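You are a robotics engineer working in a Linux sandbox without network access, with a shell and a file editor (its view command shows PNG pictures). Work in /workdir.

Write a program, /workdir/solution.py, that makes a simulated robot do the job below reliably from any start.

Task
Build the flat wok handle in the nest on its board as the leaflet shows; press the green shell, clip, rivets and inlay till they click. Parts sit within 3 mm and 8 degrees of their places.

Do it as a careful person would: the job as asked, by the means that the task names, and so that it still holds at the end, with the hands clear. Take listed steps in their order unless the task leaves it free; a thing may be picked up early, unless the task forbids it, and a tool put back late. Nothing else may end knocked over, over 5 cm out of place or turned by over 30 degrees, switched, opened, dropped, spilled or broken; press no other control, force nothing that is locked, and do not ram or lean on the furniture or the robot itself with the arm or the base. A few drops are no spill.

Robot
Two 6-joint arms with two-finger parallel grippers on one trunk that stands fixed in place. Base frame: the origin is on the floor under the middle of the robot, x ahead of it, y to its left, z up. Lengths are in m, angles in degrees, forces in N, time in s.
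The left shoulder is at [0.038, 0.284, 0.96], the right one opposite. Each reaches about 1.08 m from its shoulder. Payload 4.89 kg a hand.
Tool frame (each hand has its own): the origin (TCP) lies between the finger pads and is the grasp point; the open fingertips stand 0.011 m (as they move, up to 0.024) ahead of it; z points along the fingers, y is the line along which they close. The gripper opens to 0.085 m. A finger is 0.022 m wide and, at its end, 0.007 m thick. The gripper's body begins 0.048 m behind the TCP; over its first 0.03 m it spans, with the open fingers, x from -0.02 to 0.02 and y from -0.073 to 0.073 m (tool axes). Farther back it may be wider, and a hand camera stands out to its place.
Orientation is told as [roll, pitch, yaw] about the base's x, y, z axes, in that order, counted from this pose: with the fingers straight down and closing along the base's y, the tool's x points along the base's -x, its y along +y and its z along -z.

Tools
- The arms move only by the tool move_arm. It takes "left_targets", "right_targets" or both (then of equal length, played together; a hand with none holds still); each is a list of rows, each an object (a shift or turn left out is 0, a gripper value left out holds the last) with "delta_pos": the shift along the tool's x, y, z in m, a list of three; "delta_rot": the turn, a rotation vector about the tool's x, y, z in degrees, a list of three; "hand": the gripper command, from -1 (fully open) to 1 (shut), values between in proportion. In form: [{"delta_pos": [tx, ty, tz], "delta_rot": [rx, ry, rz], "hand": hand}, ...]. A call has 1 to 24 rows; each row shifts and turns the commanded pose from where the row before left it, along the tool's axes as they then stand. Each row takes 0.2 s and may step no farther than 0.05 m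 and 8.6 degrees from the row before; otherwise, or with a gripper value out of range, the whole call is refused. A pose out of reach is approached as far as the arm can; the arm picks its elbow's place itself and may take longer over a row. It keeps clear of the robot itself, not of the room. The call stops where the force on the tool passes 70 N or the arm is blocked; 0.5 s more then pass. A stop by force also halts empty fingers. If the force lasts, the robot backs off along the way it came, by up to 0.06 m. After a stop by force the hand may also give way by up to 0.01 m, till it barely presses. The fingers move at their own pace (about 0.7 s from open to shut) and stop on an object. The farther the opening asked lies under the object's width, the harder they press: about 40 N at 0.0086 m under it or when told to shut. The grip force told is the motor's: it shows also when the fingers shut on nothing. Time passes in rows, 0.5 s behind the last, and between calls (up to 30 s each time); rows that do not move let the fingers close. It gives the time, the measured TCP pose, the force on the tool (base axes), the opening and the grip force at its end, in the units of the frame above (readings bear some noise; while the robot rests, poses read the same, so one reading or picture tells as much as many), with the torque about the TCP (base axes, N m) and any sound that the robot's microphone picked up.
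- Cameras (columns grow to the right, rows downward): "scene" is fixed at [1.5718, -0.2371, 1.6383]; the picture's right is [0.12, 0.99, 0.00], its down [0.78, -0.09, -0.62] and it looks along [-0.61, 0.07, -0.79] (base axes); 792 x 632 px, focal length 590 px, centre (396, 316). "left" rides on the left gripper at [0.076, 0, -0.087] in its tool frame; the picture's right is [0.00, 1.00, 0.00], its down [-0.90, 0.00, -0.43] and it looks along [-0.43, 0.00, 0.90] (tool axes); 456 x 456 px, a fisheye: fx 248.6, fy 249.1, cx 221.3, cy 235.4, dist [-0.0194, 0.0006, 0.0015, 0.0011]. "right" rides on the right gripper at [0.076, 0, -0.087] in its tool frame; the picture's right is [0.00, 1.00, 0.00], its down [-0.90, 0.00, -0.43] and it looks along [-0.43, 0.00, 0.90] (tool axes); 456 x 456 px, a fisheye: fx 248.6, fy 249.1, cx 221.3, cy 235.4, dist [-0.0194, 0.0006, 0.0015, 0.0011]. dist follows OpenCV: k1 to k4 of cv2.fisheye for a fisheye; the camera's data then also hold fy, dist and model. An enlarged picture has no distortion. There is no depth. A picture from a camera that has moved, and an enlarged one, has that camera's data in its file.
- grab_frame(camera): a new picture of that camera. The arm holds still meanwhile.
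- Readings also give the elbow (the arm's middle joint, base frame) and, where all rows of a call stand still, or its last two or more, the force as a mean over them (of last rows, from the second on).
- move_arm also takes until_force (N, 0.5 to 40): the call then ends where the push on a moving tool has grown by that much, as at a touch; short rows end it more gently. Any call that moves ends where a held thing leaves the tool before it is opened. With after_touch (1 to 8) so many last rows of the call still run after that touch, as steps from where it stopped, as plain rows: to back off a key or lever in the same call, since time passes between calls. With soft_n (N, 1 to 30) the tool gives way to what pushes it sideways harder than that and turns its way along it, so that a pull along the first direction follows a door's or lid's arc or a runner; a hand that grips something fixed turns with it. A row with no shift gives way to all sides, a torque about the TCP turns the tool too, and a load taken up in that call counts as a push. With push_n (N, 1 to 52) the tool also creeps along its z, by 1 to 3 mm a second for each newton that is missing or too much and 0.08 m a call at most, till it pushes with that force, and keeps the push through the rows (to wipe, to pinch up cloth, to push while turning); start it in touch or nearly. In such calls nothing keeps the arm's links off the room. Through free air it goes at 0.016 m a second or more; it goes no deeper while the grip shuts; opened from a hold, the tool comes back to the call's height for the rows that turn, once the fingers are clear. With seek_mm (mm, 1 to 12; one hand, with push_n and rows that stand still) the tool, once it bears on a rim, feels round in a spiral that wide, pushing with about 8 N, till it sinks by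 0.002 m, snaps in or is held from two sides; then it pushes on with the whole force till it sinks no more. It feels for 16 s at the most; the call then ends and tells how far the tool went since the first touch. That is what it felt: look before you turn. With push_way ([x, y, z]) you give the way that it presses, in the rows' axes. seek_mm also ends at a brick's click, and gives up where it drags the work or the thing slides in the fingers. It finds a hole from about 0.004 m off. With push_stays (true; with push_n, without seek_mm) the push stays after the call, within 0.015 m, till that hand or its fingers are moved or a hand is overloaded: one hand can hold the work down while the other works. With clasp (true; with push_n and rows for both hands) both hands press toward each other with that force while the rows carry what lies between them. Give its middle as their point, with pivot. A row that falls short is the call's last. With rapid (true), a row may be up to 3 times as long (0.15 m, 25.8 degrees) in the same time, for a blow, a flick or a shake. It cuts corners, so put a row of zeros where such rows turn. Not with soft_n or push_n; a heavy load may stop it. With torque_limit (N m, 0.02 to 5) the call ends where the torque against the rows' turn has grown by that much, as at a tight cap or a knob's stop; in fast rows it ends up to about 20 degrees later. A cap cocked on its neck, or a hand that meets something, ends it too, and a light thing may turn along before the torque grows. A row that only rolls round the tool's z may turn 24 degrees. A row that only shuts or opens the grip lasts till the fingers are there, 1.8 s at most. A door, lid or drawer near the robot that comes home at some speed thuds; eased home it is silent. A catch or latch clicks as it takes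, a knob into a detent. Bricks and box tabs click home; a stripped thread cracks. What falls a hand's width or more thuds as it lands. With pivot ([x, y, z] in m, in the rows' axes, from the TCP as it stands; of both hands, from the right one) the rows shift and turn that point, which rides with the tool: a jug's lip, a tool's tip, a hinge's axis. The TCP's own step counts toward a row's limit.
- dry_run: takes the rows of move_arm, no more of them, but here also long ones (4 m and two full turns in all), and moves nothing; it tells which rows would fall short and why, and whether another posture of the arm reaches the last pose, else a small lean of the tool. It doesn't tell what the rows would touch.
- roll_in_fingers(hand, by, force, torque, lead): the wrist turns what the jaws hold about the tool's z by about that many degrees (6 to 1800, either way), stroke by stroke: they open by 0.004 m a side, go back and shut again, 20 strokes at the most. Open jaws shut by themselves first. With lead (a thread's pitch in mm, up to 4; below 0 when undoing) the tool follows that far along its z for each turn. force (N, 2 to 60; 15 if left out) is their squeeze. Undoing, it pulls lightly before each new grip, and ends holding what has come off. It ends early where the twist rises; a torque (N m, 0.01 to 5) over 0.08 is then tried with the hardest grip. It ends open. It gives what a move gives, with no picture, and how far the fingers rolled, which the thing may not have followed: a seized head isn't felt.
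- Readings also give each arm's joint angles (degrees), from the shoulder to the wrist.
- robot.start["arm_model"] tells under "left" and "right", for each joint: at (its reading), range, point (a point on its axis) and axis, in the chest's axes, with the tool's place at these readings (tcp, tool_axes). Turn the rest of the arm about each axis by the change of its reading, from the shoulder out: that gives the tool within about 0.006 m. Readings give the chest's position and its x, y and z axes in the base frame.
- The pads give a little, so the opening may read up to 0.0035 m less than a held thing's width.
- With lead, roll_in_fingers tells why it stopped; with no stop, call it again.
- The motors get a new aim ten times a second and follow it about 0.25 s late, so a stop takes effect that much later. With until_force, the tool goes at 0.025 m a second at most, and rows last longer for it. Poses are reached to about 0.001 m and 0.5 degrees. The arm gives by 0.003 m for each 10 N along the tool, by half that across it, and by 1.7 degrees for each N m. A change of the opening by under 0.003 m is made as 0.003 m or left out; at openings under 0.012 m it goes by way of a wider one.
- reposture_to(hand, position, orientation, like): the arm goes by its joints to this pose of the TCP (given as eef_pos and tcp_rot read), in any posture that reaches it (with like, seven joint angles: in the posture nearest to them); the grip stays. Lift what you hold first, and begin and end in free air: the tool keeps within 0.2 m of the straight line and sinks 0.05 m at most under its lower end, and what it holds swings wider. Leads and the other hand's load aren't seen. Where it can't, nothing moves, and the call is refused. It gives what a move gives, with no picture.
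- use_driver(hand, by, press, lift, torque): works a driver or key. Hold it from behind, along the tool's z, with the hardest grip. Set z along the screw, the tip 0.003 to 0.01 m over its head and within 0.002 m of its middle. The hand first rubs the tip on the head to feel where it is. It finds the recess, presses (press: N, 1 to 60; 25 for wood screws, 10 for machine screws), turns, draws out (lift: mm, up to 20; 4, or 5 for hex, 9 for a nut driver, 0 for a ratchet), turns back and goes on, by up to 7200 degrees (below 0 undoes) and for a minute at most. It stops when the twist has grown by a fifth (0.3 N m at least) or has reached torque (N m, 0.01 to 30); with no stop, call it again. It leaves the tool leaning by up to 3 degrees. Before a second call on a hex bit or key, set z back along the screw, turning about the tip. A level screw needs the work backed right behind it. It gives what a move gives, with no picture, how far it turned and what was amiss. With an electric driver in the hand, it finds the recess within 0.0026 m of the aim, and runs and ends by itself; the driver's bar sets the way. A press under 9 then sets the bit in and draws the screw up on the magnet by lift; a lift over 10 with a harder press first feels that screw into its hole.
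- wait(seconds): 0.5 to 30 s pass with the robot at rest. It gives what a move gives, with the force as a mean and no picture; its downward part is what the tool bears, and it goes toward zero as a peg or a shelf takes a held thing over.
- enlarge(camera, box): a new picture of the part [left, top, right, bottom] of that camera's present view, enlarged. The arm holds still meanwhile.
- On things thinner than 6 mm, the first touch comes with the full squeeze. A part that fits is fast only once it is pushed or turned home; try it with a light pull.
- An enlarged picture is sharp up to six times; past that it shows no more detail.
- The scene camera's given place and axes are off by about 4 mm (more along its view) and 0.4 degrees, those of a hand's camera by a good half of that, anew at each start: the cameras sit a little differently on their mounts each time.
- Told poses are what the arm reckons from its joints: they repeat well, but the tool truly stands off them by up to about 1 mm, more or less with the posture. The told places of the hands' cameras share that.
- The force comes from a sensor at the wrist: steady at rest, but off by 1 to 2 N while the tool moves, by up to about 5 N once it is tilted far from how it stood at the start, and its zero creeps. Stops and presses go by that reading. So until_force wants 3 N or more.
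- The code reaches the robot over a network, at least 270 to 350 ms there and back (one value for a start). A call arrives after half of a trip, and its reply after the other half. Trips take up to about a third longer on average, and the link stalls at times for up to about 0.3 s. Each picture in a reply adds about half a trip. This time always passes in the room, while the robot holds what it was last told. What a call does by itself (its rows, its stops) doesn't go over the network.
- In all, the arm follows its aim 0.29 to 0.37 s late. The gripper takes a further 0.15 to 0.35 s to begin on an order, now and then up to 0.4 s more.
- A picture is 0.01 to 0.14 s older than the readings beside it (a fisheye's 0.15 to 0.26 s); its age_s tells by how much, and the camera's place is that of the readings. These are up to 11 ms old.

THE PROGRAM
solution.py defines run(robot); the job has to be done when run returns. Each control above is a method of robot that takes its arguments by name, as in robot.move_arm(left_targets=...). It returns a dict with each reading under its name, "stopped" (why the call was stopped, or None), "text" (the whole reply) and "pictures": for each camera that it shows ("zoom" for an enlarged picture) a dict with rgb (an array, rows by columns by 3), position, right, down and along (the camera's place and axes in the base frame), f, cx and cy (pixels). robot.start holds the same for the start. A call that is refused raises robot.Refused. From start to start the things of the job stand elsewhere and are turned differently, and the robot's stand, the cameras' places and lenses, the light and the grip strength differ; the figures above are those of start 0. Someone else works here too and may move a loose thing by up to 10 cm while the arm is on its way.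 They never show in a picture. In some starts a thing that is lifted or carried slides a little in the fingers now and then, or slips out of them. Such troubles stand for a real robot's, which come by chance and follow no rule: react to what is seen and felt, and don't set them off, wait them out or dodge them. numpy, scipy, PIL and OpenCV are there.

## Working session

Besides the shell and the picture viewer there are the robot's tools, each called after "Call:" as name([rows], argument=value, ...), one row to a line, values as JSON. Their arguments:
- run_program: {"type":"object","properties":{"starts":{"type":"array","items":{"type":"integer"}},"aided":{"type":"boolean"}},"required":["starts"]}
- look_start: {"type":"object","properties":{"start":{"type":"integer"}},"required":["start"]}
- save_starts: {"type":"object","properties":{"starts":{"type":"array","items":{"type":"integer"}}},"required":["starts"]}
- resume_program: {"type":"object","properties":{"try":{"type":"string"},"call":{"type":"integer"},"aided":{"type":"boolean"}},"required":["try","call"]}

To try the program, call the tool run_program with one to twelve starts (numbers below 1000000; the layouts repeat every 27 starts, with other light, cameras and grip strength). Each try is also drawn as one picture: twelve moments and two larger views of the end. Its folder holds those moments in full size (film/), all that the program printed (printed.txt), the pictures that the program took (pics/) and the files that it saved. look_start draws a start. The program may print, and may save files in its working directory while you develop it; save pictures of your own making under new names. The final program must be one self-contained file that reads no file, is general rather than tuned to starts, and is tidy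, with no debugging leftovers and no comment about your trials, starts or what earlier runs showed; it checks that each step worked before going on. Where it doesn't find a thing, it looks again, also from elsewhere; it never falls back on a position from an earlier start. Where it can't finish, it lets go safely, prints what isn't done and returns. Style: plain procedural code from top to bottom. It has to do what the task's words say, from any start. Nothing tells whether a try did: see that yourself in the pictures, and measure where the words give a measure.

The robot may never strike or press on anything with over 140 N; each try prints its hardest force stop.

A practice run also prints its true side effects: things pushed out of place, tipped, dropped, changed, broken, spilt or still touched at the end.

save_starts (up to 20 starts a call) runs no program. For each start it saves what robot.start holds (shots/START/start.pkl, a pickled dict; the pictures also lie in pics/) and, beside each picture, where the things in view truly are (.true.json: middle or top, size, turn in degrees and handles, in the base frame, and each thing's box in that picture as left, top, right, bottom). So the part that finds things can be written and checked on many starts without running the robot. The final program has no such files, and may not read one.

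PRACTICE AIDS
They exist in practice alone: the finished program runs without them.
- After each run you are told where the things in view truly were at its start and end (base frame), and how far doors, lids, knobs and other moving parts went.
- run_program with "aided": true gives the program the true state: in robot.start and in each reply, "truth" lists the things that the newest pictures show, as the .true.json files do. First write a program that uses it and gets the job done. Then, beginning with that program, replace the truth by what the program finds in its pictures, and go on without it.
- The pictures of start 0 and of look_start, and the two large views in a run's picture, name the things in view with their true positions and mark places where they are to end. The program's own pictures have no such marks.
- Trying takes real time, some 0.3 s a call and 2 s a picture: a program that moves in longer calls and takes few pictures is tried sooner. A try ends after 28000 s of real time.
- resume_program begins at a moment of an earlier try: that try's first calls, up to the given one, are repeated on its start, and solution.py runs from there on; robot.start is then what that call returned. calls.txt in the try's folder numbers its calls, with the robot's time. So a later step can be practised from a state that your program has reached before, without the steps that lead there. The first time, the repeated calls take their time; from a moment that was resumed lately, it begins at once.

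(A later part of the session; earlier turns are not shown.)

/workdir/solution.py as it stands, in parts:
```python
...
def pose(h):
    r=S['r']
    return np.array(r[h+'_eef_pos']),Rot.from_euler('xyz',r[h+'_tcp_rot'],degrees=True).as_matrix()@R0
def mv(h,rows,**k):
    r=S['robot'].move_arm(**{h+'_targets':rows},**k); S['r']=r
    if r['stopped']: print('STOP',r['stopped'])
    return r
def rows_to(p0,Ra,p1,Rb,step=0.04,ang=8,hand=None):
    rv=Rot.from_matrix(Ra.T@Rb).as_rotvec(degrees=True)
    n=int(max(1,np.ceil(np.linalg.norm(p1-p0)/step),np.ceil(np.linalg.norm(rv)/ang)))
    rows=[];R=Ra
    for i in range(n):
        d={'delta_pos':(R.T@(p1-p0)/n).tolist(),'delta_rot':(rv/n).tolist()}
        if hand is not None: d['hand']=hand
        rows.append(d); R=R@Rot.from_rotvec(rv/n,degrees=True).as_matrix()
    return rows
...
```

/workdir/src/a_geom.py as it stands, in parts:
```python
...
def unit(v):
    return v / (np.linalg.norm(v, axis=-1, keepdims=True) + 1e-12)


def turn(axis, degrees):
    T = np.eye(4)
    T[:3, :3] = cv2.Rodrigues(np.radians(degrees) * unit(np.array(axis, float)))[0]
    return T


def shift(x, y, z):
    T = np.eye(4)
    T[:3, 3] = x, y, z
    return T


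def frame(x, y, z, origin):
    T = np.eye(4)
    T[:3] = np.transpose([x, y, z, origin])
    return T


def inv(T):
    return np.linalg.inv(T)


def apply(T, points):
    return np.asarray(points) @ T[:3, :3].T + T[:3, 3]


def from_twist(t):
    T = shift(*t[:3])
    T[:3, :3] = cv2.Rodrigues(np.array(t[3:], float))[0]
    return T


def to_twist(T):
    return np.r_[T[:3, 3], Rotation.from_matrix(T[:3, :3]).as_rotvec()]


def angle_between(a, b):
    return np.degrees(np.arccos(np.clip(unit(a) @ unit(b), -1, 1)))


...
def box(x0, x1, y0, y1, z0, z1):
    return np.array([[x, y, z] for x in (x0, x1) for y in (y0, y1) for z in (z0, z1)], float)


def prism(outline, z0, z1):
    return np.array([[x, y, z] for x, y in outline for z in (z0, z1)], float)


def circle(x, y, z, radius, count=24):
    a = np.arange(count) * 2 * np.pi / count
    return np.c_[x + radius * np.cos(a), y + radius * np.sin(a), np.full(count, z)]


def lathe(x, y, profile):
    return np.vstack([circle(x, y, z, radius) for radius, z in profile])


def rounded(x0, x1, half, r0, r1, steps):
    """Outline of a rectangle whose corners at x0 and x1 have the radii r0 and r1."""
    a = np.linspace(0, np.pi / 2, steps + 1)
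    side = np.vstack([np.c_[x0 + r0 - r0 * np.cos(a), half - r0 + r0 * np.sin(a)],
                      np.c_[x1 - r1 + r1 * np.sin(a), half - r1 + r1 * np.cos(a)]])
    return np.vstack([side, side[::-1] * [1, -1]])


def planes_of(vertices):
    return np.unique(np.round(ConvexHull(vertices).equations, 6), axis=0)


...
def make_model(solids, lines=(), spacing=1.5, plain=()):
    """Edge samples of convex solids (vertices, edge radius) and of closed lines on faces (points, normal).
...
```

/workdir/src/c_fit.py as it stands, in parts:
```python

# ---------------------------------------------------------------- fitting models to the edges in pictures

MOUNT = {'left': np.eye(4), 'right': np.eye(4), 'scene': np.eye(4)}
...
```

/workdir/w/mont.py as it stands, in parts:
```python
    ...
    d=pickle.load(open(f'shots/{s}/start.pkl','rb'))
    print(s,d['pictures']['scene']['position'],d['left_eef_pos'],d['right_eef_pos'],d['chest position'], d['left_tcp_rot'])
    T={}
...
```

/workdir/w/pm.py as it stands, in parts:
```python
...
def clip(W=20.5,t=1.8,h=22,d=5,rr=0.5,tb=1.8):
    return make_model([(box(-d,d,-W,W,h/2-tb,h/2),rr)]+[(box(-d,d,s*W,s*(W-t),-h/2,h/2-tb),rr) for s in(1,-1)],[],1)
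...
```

View /workdir/w/a.png

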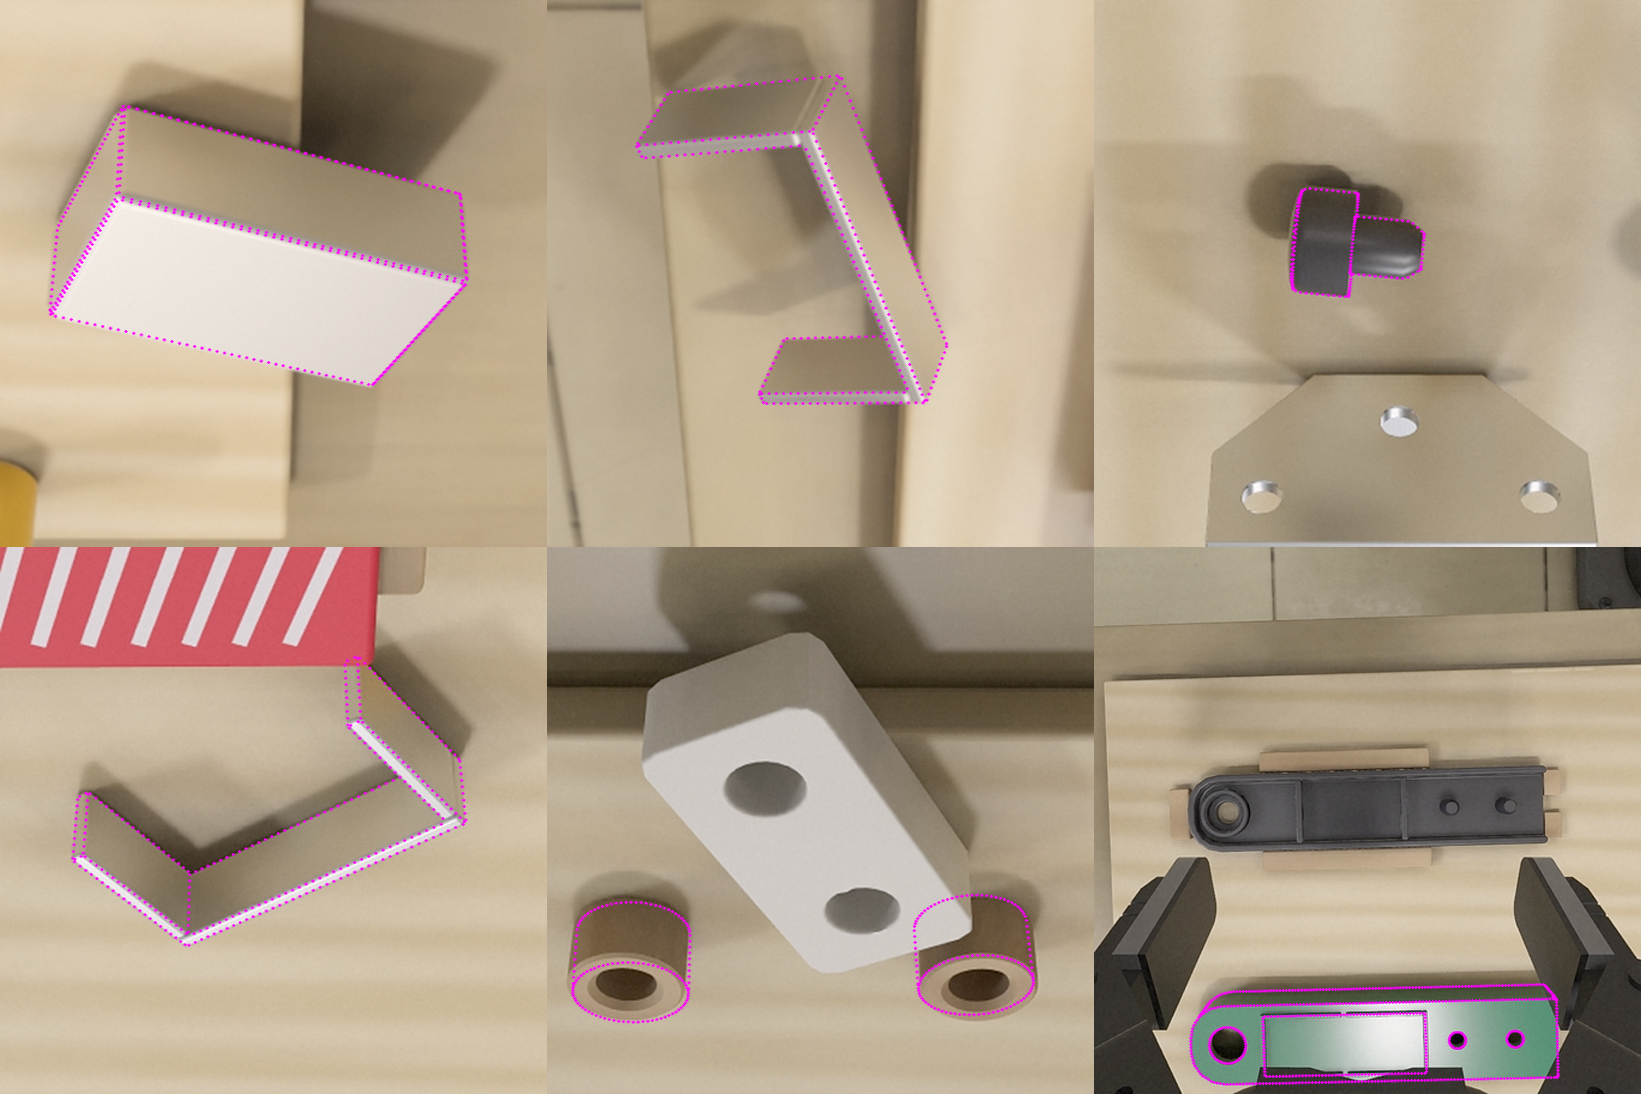

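```bash
cd /workdir; cat > src/b_models.py <<'E'


# ---------------------------------------------------------------- the parts, the board and what stands round it

def lower_shell_model():
    outer, inner = rounded(-83, 83, 18, 0, 15.5, 4), rounded(-83, 79.8, 14.8, 0, 12.3, 4)
    solids = [(prism(outer, 0, 4.1), 0), (lathe(66, 0, [(11.15, 4.1), (11.15, 8.7)]), 0)]
    solids += [(box(-83, 67.5, s * 14.8, s * 18, 0, 8.8), 1) for s in (1, -1)]
    solids += [(prism([*outer[i:i + 2], *inner[i:i + 2]], 0, 8.8), 1) for i in range(5, 14)]
    solids += [(lathe(x, 0, [(3.9, 4.1), (3.9, 12.6), (2.55, 14.6)]), 0) for x in (-64, -38)]
    solids += [(box(x - 1.35, x + 1.35, -14.8, 14.8, 4.1, 8.7), 0.4) for x in (-17.25, 31.35)]
    nest = [box(-30, 50, s * 19, s * 27.5, 0, 5) for s in (1, -1)] + [box(83.6, 93, -12, 12, 0, 4.5)]
    nest += [box(-91.6, -83.4, s * 4, s * 16, 0, 3.5) for s in (1, -1)]
    return make_model(solids, [(circle(66, 0, 8.7, 8.7), Z)], 2, nest)


def green_shell_model():
    solids = [(prism(rounded(-83, 83, 18, 1, 15.2, 4), 12.1, 14.5), 0.3),
              (prism(rounded(67.8, 83, 18, 0, 15.2, 4), 0, 12.1), 0.3)]
    solids += [(box(-83, 67.8, s * 15, s * 18, 0, 12.1), 0.3) for s in (1, -1)]
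    rim = np.array([[-23.6, -13.6, 16], [49.4, -13.6, 16], [49.4, 13.6, 16], [-23.6, 13.6, 16]])
    holes = [circle(-64, 0, 14.5, 3.65), circle(-38, 0, 14.5, 3.65), circle(66.1, 0, 14.5, 8.25)]
    return make_model(solids, [(line, Z) for line in holes + [rim]], 2, [box(-24.5, 50.5, -14.5, 14.5, 14.5, 15.9)])


def tang_model():
    flange = np.array([[x, s * y, z] for x in (-36.5, -34.45) for s in (1, -1)
                       for y, z in ((11, 0), (23.45, 13.1), (23.45, 27))])
    lines = [(circle(x, 0, z, 4.68), n) for x in (-0.5, 25.5) for z, n in ((2.8, Z), (0, -Z))]
    lines += [(circle(z, y, x, 2.5, 12)[:, ::-1], n) for x, n in ((-36.5, -X), (-34.45, X))
              for y, z in ((17, 20.1), (-17, 20.1), (0, 8.1))]
    return make_model([(prism(rounded(-34.45, 36.5, 11, 0, 4.1, 2), 0, 2.8), 0), (flange, 0)], lines, 1.3)


def white_block_model():
    holes = [(circle(x, 0, s * 5.85, 4.68), s * Z) for x in (13, -13) for s in (1, -1)]
    return make_model([(prism(rounded(-24, 24, 11.5, 3.05, 3.05, 2), -5.85, 5.85), 0.3)], holes, 1.2)


def balance_block_model():
    return make_model([(box(-22, 22, -13.5, 13.5, -7, 7), 1.8)], [], 1.2)


def liner_model():
    tube = lathe(0, 0, [(7.2, -9.6), (7.65, -9.1), (7.65, 8.55), (6.75, 9.6)])
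    return make_model([(tube, 0)], [(circle(0, 0, s * 9.6, 5.4), s * Z) for s in (1, -1)], 1)


def clip_model():
    legs = [(box(-5, 5, s * 18.45, s * 20.4, -10.9, 9.1), 0.5) for s in (1, -1)]
    return make_model([(box(-5, 5, -20.4, 20.4, 9.1, 10.9), 0.5)] + legs, [], 1)


def rivet_model():
    head = lathe(0, 0, [(6, 0), (6, 5.85), (5.75, 6.4), (5.1, 6.65)])
    return make_model([(head, 0), (lathe(0, 0, [(3.35, 0), (3.35, -6.4), (2.1, -8.05)]), 0)], [], 0.8)


def inlay_model():
    stripes = [(np.array([[x - 3.75, -8.55, 3], [x - 2, -8.55, 3], [x + 3.75, 8.55, 3], [x + 2, 8.55, 3]]), Z)
               for x in 4.9 * np.arange(-6, 7)]
    return make_model([(box(-35, 35, -12, 12, -3, 3), 0.8)], stripes, 2)


MODELS = {'lower': lower_shell_model(), 'tang': tang_model(), 'white': white_block_model(),
          'balance': balance_block_model(), 'liner': liner_model(), 'green': green_shell_model(),
          'clip': clip_model(), 'rivet': rivet_model(), 'inlay': inlay_model()}

# The board's frame: origin in the middle of its top, x from the handle's neck to its eye, z up.
NEST = shift(125, -45, 0)
BOARD_HALF, BOARD_THICKNESS = np.array([250, 110]), 9
GROUND = [box(-250, 250, -110, 110, -9, 0), box(-520, 800, -146, 800, -60, -9), box(-214, -136, -78, -62, 0, 9),
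          lathe(-90, -70, [(8.3, 0), (8.3, 10)]), lathe(-40, -70, [(8.3, 0), (8.3, 10)])]
CLUTTER = [np.array([[x, y, z] for x in (270, 800) for y, z in ((-108, -9), (-15, 270), (15, 270), (105, -9))]),
           lathe(-143, 327, [(90, -9), (163, 60), (163, 85)]), box(100, 300, 185, 500, -9, 70),
           box(300, 800, 125, 500, -9, 160), box(-700, -300, 230, 500, -9, 150), box(-700, 800, 460, 800, -9, 450)]
E
cat > src/d_arm.py <<'E'


# ---------------------------------------------------------------- the arms: reach and clearance

SIDE = {'left': -1, 'right': 1}
UPPER_ARM, FOREARM, WRIST_OFFSET, WRIST_LINK, HAND_LENGTH = 425, 392, 133, 100, 242
DOWN = np.diag([-1.0, 1, -1, 1])
FULLY_OPEN = 85.0
STATE = {}


def dot(a, b):
    return (a * b).sum(-1)


def solve_arm(hand, T):
    """The arm's posture at the tool poses T: its angles, a cost (infinite out of reach) and the middles of its links."""
    s, x, z = SIDE[hand], T[..., :3, 0], T[..., :3, 2]
    shoulder = STATE['shoulder'][hand]
    wrist = T[..., :3, 3] - HAND_LENGTH * z - shoulder
    radius = np.maximum(np.hypot(wrist[..., 0], wrist[..., 1]), 2 * WRIST_OFFSET)
    heading = np.arctan2(wrist[..., 1], wrist[..., 0]) - s * np.arcsin(WRIST_OFFSET / radius)
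    ahead = np.stack([np.cos(heading), np.sin(heading), 0 * heading], -1)
    across = np.cross(Z, ahead)
    link = unit(np.cross(z, across))
    end = wrist - WRIST_LINK * link
    out, up = dot(end, ahead), end[..., 2]
    stretch = np.hypot(out, up)
    elbow = np.arccos(np.clip((stretch ** 2 - UPPER_ARM ** 2 - FOREARM ** 2) / (2 * UPPER_ARM * FOREARM), -1, 1))
    lift = np.arctan2(out, up) - np.arctan2(FOREARM * np.sin(elbow), UPPER_ARM + FOREARM * np.cos(elbow))
    pitch = np.arctan2(-link[..., 2], dot(link, ahead))
    bend = np.arcsin(np.clip(dot(z, across), -1, 1))
    roll = np.arctan2(dot(np.cross(x, link), z), -dot(link, x))
    angles = np.degrees(np.stack([heading, pitch, bend, roll], -1))
    size, fold = np.abs(angles), np.degrees(lift + elbow - pitch)
    fine = (stretch < 808) & (stretch > 300) & (size[..., 2] < 66) & (size[..., 3] < 170) & (fold > 20) & (fold < 262)
    cost = (np.maximum(stretch - 765, 0) / 35) ** 2 + (np.maximum(size[..., 2] - 40, 0) / 25) ** 2
    cost = cost + (np.maximum(size[..., 3] - 140, 0) / 35) ** 2
    corner = end - s * WRIST_OFFSET * across
    knee = UPPER_ARM * (np.sin(lift)[..., None] * ahead + np.cos(lift)[..., None] * Z)
    links = [wrist, (wrist + end) / 2, end, (end + corner) / 2] + [corner + k * (knee - corner) for k in (0, .15, .3, .5)]
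    return {'angles': angles, 'cost': np.where(fine, cost, np.inf), 'links': np.stack(links, -2) + shoulder}


def tool_axes(heading, pitch, bend, roll):
    return turn(Z, heading) @ turn(Y, pitch) @ turn(X, bend) @ DOWN @ turn(Z, roll)


def tip_ahead(opening):
    """How far the fingertips stand ahead of the TCP."""
    return np.sqrt(57.15 ** 2 - (opening / 2 - 4.9) ** 2) - 32.8


def finger_solids(opening):
    h, tip = opening / 2, tip_ahead(opening)
    return [v * [1, s, 1] for s in (1, -1)
            for v in (box(-11, 11, h, h + 6.5, tip - 37.5, tip), box(-7.5, 7.5, h + 6.5, h + 13, tip - 45, tip - 6.5))]


def palm_solids(opening):
    h, tip = opening / 2, tip_ahead(opening)
    outline = [(15, h, tip - 38), (15, h + 12, tip - 35), (15, h + 33, tip - 42), (19.5, 64 + h / 4, -60),
               (19.5, 64 + h / 4, -92), (19.5, 0, -92)]
    linkage = np.array([[s * x, y, z] for x, y, z in outline for s in (1, -1)])
    return [linkage, linkage * [1, -1, 1], box(-15, 15, -25, 25, -100, -48)]


def surface_points(vertices, spacing):
    """Points spread over the surface of a convex solid."""
    points = []
    for a, b, c in vertices[ConvexHull(vertices).simplices]:
        n = int(np.ceil(max(np.linalg.norm([b - a, c - a, c - b], axis=1)) / spacing))
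        i, j = np.triu_indices(n + 1)
        points.append(a + np.outer(i, b - a) / n + np.outer(n - j, c - a) / n)
    points = np.vstack([vertices] + points)
    first = np.unique(np.round(points / (0.8 * spacing)), axis=0, return_index=True)[1]
    return np.vstack([vertices, points[first]])


WRIST_POINTS = np.vstack([surface_points(v, 14) for v in (
    lathe(0, 0, [(39, -100), (41, -290)]), box(-58, -30, -16, 16, -120, -82), box(39, 99, -17, 17, -125, -83))])
BALL = 58 * unit(np.array([[x, y, z] for x in (-1, 0, 1) for y in (-1, 0, 1) for z in (-1, 0, 1) if x or y or z]))
HAND_POINTS = {}


def hand_points(opening):
    """Points on the fingers, and on the rest of the hand, in the tool's frame."""
    key = round(opening)
    if key not in HAND_POINTS:
        HAND_POINTS[key] = (np.vstack([surface_points(v, 2.5) for v in finger_solids(key)]),
                            np.vstack([surface_points(v, 8) for v in palm_solids(key)] + [WRIST_POINTS]))
    return HAND_POINTS[key]


MAP_CORNER, MAP_SIZE = np.array([-700, -400]), np.array([1400, 1000])


def raise_map(heights, vertices):
    planes = planes_of(vertices)
    x0, y0 = np.clip(np.floor(vertices[:, :2].min(0) - MAP_CORNER), 0, MAP_SIZE).astype(int)
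    x1, y1 = np.clip(np.ceil(vertices[:, :2].max(0) - MAP_CORNER) + 1, 0, MAP_SIZE).astype(int)
    x, y = np.arange(x0, x1)[:, None] + MAP_CORNER[0], np.arange(y0, y1) + MAP_CORNER[1]
    top, bottom = np.full((x1 - x0, y1 - y0), 1e4), np.full((x1 - x0, y1 - y0), -1e4)
    for a, b, c, d in planes:
        level = -(a * x + b * y + d) / (c if abs(c) > 1e-6 else 1e-6)
        top, bottom = (np.minimum(top, level), bottom) if c > -1e-6 else (top, np.maximum(bottom, level))
    np.maximum(heights[x0:x1, y0:y1], np.where(top >= bottom, top, -1e4), out=heights[x0:x1, y0:y1], casting='unsafe')


def height_map(solids, under=None):
    heights = np.full(MAP_SIZE, -500, np.float32) if under is None else under.copy()
    for vertices in solids:
        raise_map(heights, vertices)
    return heights


GROUND_MAP = height_map(GROUND)
FIXED_MAP = height_map(CLUTTER, GROUND_MAP)


def solids_at(kind, T):
    return [apply(T, v) for v in MODELS[kind]['solids']]


def survey_map(poses):
    """Heights over the board with the parts at these poses: as they are, widened a little, and widened much."""
    to_board = inv(STATE['board'])
    exact = height_map([v for name, T in poses.items() for v in solids_at(kind_of(name), to_board @ T)], FIXED_MAP)
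    near, wide = (cv2.dilate(exact, cv2.getStructuringElement(cv2.MORPH_ELLIPSE, (n, n))) for n in (3, 17))
    return {'exact': exact, 'near': near, 'wide': wide}


def kind_of(name):
    return name.split()[0]


def heights_above(heights, points):
    """How high points of the base frame lie over a height map."""
    local = apply(inv(STATE['board']), points)
    cell = np.clip(np.round(local[..., :2] - MAP_CORNER).astype(int), 0, MAP_SIZE - 1)
    return local[..., 2] - heights[cell[..., 0], cell[..., 1]]


def body_clearance(hand, T, opening, maps):
    arm = (solve_arm(hand, T)['links'][:, None] + BALL).reshape(-1, 3)
    return min(heights_above(maps['wide'], apply(T, hand_points(opening)[1])).min(),
               heights_above(maps['wide'], arm).min() - 10)


def clearance(hand, T, maps):
    """The least height of the hand, its load and the arm over all that is known, with room to the sides."""
    if STATE['board'] is None:
        return T[2, 3] - HIGH_ABOVE_BENCH
    opening = STATE['opening'][hand]
    points = hand_points(opening)[0]
    if STATE['load'] is not None and STATE['load']['hand'] == hand:
        points = np.vstack([points, apply(STATE['load']['pose'], MODELS[STATE['load']['kind']]['edges'][:, :3])])
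    return min(heights_above(maps['wide'], apply(T, points)).min(), body_clearance(hand, T, opening, maps))


# ---------------------------------------------------------------- moving

BENCH_HEIGHT, HIGH_ABOVE_BENCH = 760, 960


class Trouble(Exception):
    """A step did not work as planned."""


def begin(robot):
    start = robot.start
    chest = frame(*start['chest axes'], 1000 * np.array(start['chest position']))
    STATE.update(robot=robot, reading=start, board=None, load=None, poses={}, clicks=0, busy=None, calibrated=set())
    STATE['shoulder'] = {hand: apply(chest, 1000 * np.array(start['arm_model'][hand]['point'][0])) for hand in SIDE}
    STATE['aim'] = {hand: tool_pose(hand) for hand in SIDE}
    STATE['opening'] = {hand: FULLY_OPEN for hand in SIDE}
    MOUNT.update({camera: np.eye(4) for camera in MOUNT})


def tool_pose(hand):
    T = shift(*1000 * np.array(STATE['reading'][hand + '_eef_pos']))
    T[:3, :3] = Rotation.from_euler('xyz', STATE['reading'][hand + '_tcp_rot'], degrees=True).as_matrix()
    return T @ DOWN


def jaw_gap(hand):
    return 1000 * STATE['reading'][hand + '_width']


def wrist_force(hand):
    return np.array(STATE['reading'][hand + '_wrist_force'])


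def send(hand, rows, **options):
    reply = STATE['robot'].move_arm(**{hand + '_targets': rows}, **options)
    STATE['reading'] = reply
    return reply


def follow(hand, poses, step=40, **options):
    """Moves the tool through the poses in rows of at most step mm; says whether it went all the way."""
    rows, here = [], STATE['aim'][hand]
    for goal in poses:
        move = to_twist(inv(here) @ goal)
        count = int(max(1, np.ceil(np.linalg.norm(move[:3]) / step), np.ceil(np.degrees(np.linalg.norm(move[3:])) / 8.4)))
        part = from_twist(move / count)
        for _ in range(count):
            rows.append({'delta_pos': (part[:3, 3] / 1000).tolist(), 'delta_rot': np.degrees(move[3:] / count).tolist()})
            part[:3, 3] = part[:3, :3].T @ part[:3, 3]
        here = goal
    for first in range(0, len(rows), 24):
        if send(hand, rows[first:first + 24], **options)['stopped']:
            STATE['aim'][hand] = tool_pose(hand)
            return False
    STATE['aim'][hand] = here
    return True


def set_opening(hand, opening):
    if abs(opening - STATE['opening'][hand]) > 0.5:
        send(hand, [{'hand': float(np.clip(1 - 2 * opening / FULLY_OPEN, -1, 1))}])
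        STATE['opening'][hand] = opening


def upper_hull(values):
    """The lowest arch over a row of values."""
    n = len(values)
    corners = [0]
    while corners[-1] < n - 1:
        i = corners[-1]
        corners.append(i + 1 + int(np.argmax((values[i + 1:] - values[i]) / np.arange(1, n - i))))
    return np.interp(np.arange(n), corners, values[corners])


def plan_path(hand, start, goal, maps, pull, step):
    """Poses from start to goal that arch over what is in the way, drawn toward the shoulder by pull; or None."""
    a, b = solve_arm(hand, start)['angles'], solve_arm(hand, goal)['angles']
    swing = Rotation.from_matrix(np.array([tool_axes(*(a + t * (b - a)))[:3, :3] for t in np.linspace(0, 1, 9)]))
    degrees = np.degrees((swing[:-1].inv() * swing[1:]).magnitude().sum())
    count = int(max(2, np.ceil((np.linalg.norm(goal[:3, 3] - start[:3, 3]) + 2 * pull) / step), np.ceil(degrees / 7.8)))
    path = []
    for t in np.linspace(0, 1, 3 * count + 1):
        T = tool_axes(*(a + t * (b - a)))
        T[:3, 3] = start[:3, 3] + t * (goal[:3, 3] - start[:3, 3])
        T[:3, 3] += pull * np.sin(np.pi * t) * unit((STATE['shoulder'][hand] - T[:3, 3]) * [1, 1, 0])
        path.append(T)
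    path = np.array(path)
    path[:, 2, 3] = upper_hull(path[:, 2, 3] + [max(0, 12 - clearance(hand, T, maps)) for T in path])
    path = path[::3]
    if not np.isfinite(solve_arm(hand, path[1:-1])['cost']).all():
        return None
    return ([path[0]] if path[0, 2, 3] > start[2, 3] + 1 else []) + list(path[1:-1]) + \
        ([path[-1]] if path[-1, 2, 3] > goal[2, 3] + 1 else []) + [goal]


def travel(hand, goal):
    """Takes the hand to a pose in free air, with the other hand out of the way."""
    if STATE['busy'] not in (None, hand):
        park(STATE['busy'])
    STATE['busy'] = hand
    maps = None if STATE['board'] is None else survey_map(STATE['poses'])
    step = 45 if STATE['load'] is None else 30
    for pull in (0, 30, 70, 130, 200):
        path = plan_path(hand, STATE['aim'][hand], goal, maps, pull, step)
        if path is not None:
            break
    else:
        raise Trouble('no free way for the %s hand' % hand)
    if not follow(hand, path, 49):
        raise Trouble('the %s hand was stopped on its way' % hand)


def park(hand):
    STATE['busy'] = hand
    travel(hand, shift(420, -480 * SIDE[hand], 1090) @ DOWN)
    STATE['busy'] = None


# ---------------------------------------------------------------- taking pictures

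CAMERA = frame(Y, [-0.9023, 0, -0.4311], [-0.4311, 0, 0.9023], [76, 0, -87])
VIEW_AXES = np.array([turn(Z, azimuth) @ turn(Y, lean) @ turn(Z, yaw - azimuth) @ DOWN for yaw in range(0, 360, 15)
                      for lean in (0, 15, 30, 45) for azimuth in range(0, 360, 30 if lean else 360)])


def take_view(hand, points, margin=0):
    """An enlarged picture from the hand's camera that holds these points and margin mm round them."""
    lens = STATE['robot'].start['pictures'][hand]
    points = (np.reshape(points, (-1, 1, 3)) + margin / 58 * BALL).reshape(-1, 3)
    q = apply(inv(tool_pose(hand) @ CAMERA @ MOUNT[hand]), points)
    angle = np.arctan2(np.hypot(q[:, 0], q[:, 1]), q[:, 2])
    angle *= 1 + sum(k * angle ** (2 * i + 2) for i, k in enumerate(lens['dist']))
    pixels = unit(q[:, :2]) * angle[:, None] * [lens['f'], lens['fy']] + [lens['cx'], lens['cy']]
    size = np.array(lens['rgb'].shape[1::-1])
    low, high = np.clip(pixels.min(0), 40, size - 40), np.clip(pixels.max(0), 40, size - 40)
    half = np.maximum((high - low) / 2, 36)
    corners = np.r_[(low + high) / 2 - half, (low + high) / 2 + half]
    view = make_view(STATE['robot'].enlarge(camera=hand, box=corners.tolist())['pictures']['zoom'], hand)
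    tool = view['told'] @ inv(CAMERA)
    gap = jaw_gap(hand)
    view['screens'] = [planes_of(apply(tool, v)) - [0, 0, 0, 0.8] for v in finger_solids(gap) + palm_solids(gap)]
    return view


def viewpoint(hand, target, toward, distance, facing=None, rays=(-5, 8, 20)):
    """The handiest tool pose whose camera sees the target from about that way and distance, and its cost."""
    aims = unit(np.array([[-np.tan(np.radians(b)), side, 1] for b in rays for side in (-0.3, 0, 0.3)]))
    T = np.repeat(VIEW_AXES, len(aims), axis=0)
    aims = np.tile(aims, (len(VIEW_AXES), 1))
    T[:, :3, 3] = target - np.einsum('nij,nj->ni', T[:, :3, :3], CAMERA[:3, 3] + distance * aims)
    arm = solve_arm(hand, T)
    ray = np.einsum('nij,nj->ni', T[:, :3, :3], aims)
    cost = arm['cost'] + (angle_between(-ray, toward) / 8) ** 2 + (angle_between(T[:, :3, 2], -Z) / 45) ** 2
    cost += 2 * aims[:, 1] ** 2
    if facing is None:
        cost += np.abs(arm['angles'] - solve_arm(hand, STATE['aim'][hand])['angles']).max(1) / 50
        cost += (arm['angles'][:, 3] / 150) ** 2
    else:
        cost += (angle_between(T[:, :3, 1] * [1, 1, 0], np.cross(Z, facing)) / 20) ** 2
    maps = None if STATE['board'] is None else survey_map(STATE['poses'])
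    for i in np.argsort(cost)[:400]:
        if np.isfinite(cost[i]) and clearance(hand, T[i], maps) > 15:
            return T[i], cost[i]
    return None, np.inf


def look_from(hand, target, toward, distance, **options):
    """Brings the camera to where it sees the target from about that way (board's axes), farther off if need be."""
    toward = toward if STATE['board'] is None else STATE['board'][:3, :3] @ toward
    best, least = None, np.inf
    for farther in (1, 1.4, 2):
        T, cost = viewpoint(hand, target, toward, distance * farther, **options)
        if cost + 4 * (farther - 1) < least:
            best, least = T, cost + 4 * (farther - 1)
        if least < 5:
            break
    if best is None:
        raise Trouble('the %s camera finds no place to look from' % hand)
    travel(hand, best)
E
cat > w/collect.py <<'E'

import pickle, time
def run(robot):
    begin(robot)
    log=[]; out=[]
    t0=time.time()
    real=robot.enlarge
    global follow, make_view
    f0=follow
    def follow(hand,poses,step=40,**o):
        t=time.time(); c=STATE['reading']['clock']; r=f0(hand,poses,step,**o); log.append((hand,STATE['aim'][hand].copy(),tool_pose(hand),time.time()-t,STATE['reading']['clock']-c,r)); return r
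    m0=make_view
    def make_view(p,c):
        v=m0(p,c); v['pic']={k:x for k,x in p.items() if k!='rgb'}; v['u8']=p['rgb']; return v
    T={}
    def snap(hand,tag,pts,margin=0):
        t=time.time(); v=take_view(hand,pts,margin)
        out.append({'tag':tag,'hand':hand,'pic':v['pic'],'png':cv2.imencode('.png',v['u8'])[1],'gap':jaw_gap(hand),'screens':v['screens'],'dt':time.time()-t})
    park('left')
    travel('right',shift(600,-80,1150)@turn(Z,15)@DOWN)
    snap('right','over',[[400,-400,760],[400,350,760],[1050,-400,760],[1050,350,760]])
    truth=robot.wait(seconds=0.5)['truth']+robot.start['truth']
    def get(n): return [t for t in truth if t['name']==n and 'centre' in t]
    inl=get('red grip inlay')[0]['centre']
    B=shift(inl[0]*1000,inl[1]*1000,759)@turn(Z,-45)@shift(175,70,0)
    STATE['board']=B; L=B@NEST; STATE['poses']={'lower':L}
    corners=apply(L,box(-85,85,-20,20,0,14))
    for hand in('right','left'):
        for toward,face in (((-0.1,-0.2,1),(0,1,0)),((-0.8,0,1),(1,0,0)),((0,-1.0,1),(0,1,0)),((0.5,-0.3,1),(-1,0.2,0)),((-0.5,0.3,1),(0.7,-0.7,0))):
            look_from(hand,L[:3,3],np.array(toward),210,facing=B[:3,:3]@face)
            snap(hand,'cal',corners,6)
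        look_from(hand,apply(B,[-20,0,0]),np.array([-0.2,-0.5,1]),200,rays=(35,))
        for g in(85,30):
            set_opening(hand,g); snap(hand,'fingers',apply(tool_pose(hand),np.vstack(finger_solids(g)[::2])),4)
        set_opening(hand,85)
        if hand=='right':
            for k,toward in enumerate(((-0.45,-0.25,1),(0.3,-0.3,1))):
                look_from(hand,apply(B,[0,0,0]),np.array(toward),430,rays=(0,8),facing=B[:3,1])
                for x in(-195,0,195):
                    for y in(-72,78):
                        snap(hand,'survey%d'%k,apply(B,box(x-102,x+102,y-82,y+82,0,0)))
    names={'bracket tang':45,'white heat block':30,'balance block':30,'brass hole liner':15,'steel neck clip':26,'black push rivet':12,'green upper shell':88}
    tr=[]
    for t in truth:
        if t['name'] in names and 'centre' in t and not any(t['name']==u['name'] and (t['name']!='black push rivet' or np.linalg.norm(np.subtract(t['centre'],u['centre']))<0.02) for u in tr): tr.append(t)
    tr.sort(key=lambda t:-t['centre'][1])
    for t in tr:
        p=np.array(t['centre'])*1000
        hand='left' if p[1]>50 else 'right'
        for toward in((-0.45,-0.35,1),(0.45,-0.35,1)):
            look_from(hand,p,np.array(toward),190)
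            snap(hand,t['name'],p,names[t['name']]+12)
            out[-1]['truth']=t
    pickle.dump({'out':out,'log':log,'B':B,'truth':tr,'end':robot.wait(seconds=0.5)['truth']},open('data.pkl','wb'))
    print('real',time.time()-t0,'pics',len(out),sum(o['dt'] for o in out),'moves',len(log),sum(l[3] for l in log),sum(l[4] for l in log))
E
cat src/a_geom.py src/b_models.py src/c_fit.py src/d_arm.py w/collect.py > solution.py; time python3 -c "
import solution as s, pickle, numpy as np
class R: start=pickle.load(open('shots/0/start.pkl','rb'))
s.begin(R)
for h in s.SIDE:
    T=s.shift(600,0,900)@s.turn([1,2,3],40)@s.DOWN
    a=s.solve_arm(h,T); print(a['angles'],np.abs(s.tool_axes(*a['angles'])-T)[:3,:3].max(), s.solve_arm(h,s.tool_pose(h))['angles'])
print([len(p) for p in s.hand_points(30)],{k:len(m['edges']) for k,m in s.MODELS.items()})
"
```

```text
[-24.60863014  22.93293444  -5.67709417 -55.99334101] 5.502820421554588e-13 [-9.15497533 -0.          0.         -9.15497533]
[ 22.18809884  20.22010581  12.41059459 -12.57039932] 4.434230760352875e-13 [-4.53143254 -0.          0.         -4.53143254]
[2088, 1829] {'lower': 1728, 'tang': 666, 'white': 544, 'balance': 288, 'liner': 792, 'green': 1084, 'clip': 412, 'rivet': 816, 'inlay': 486}
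real	0m1.523s
user	0m1.173s
sys	0m0.444s
```

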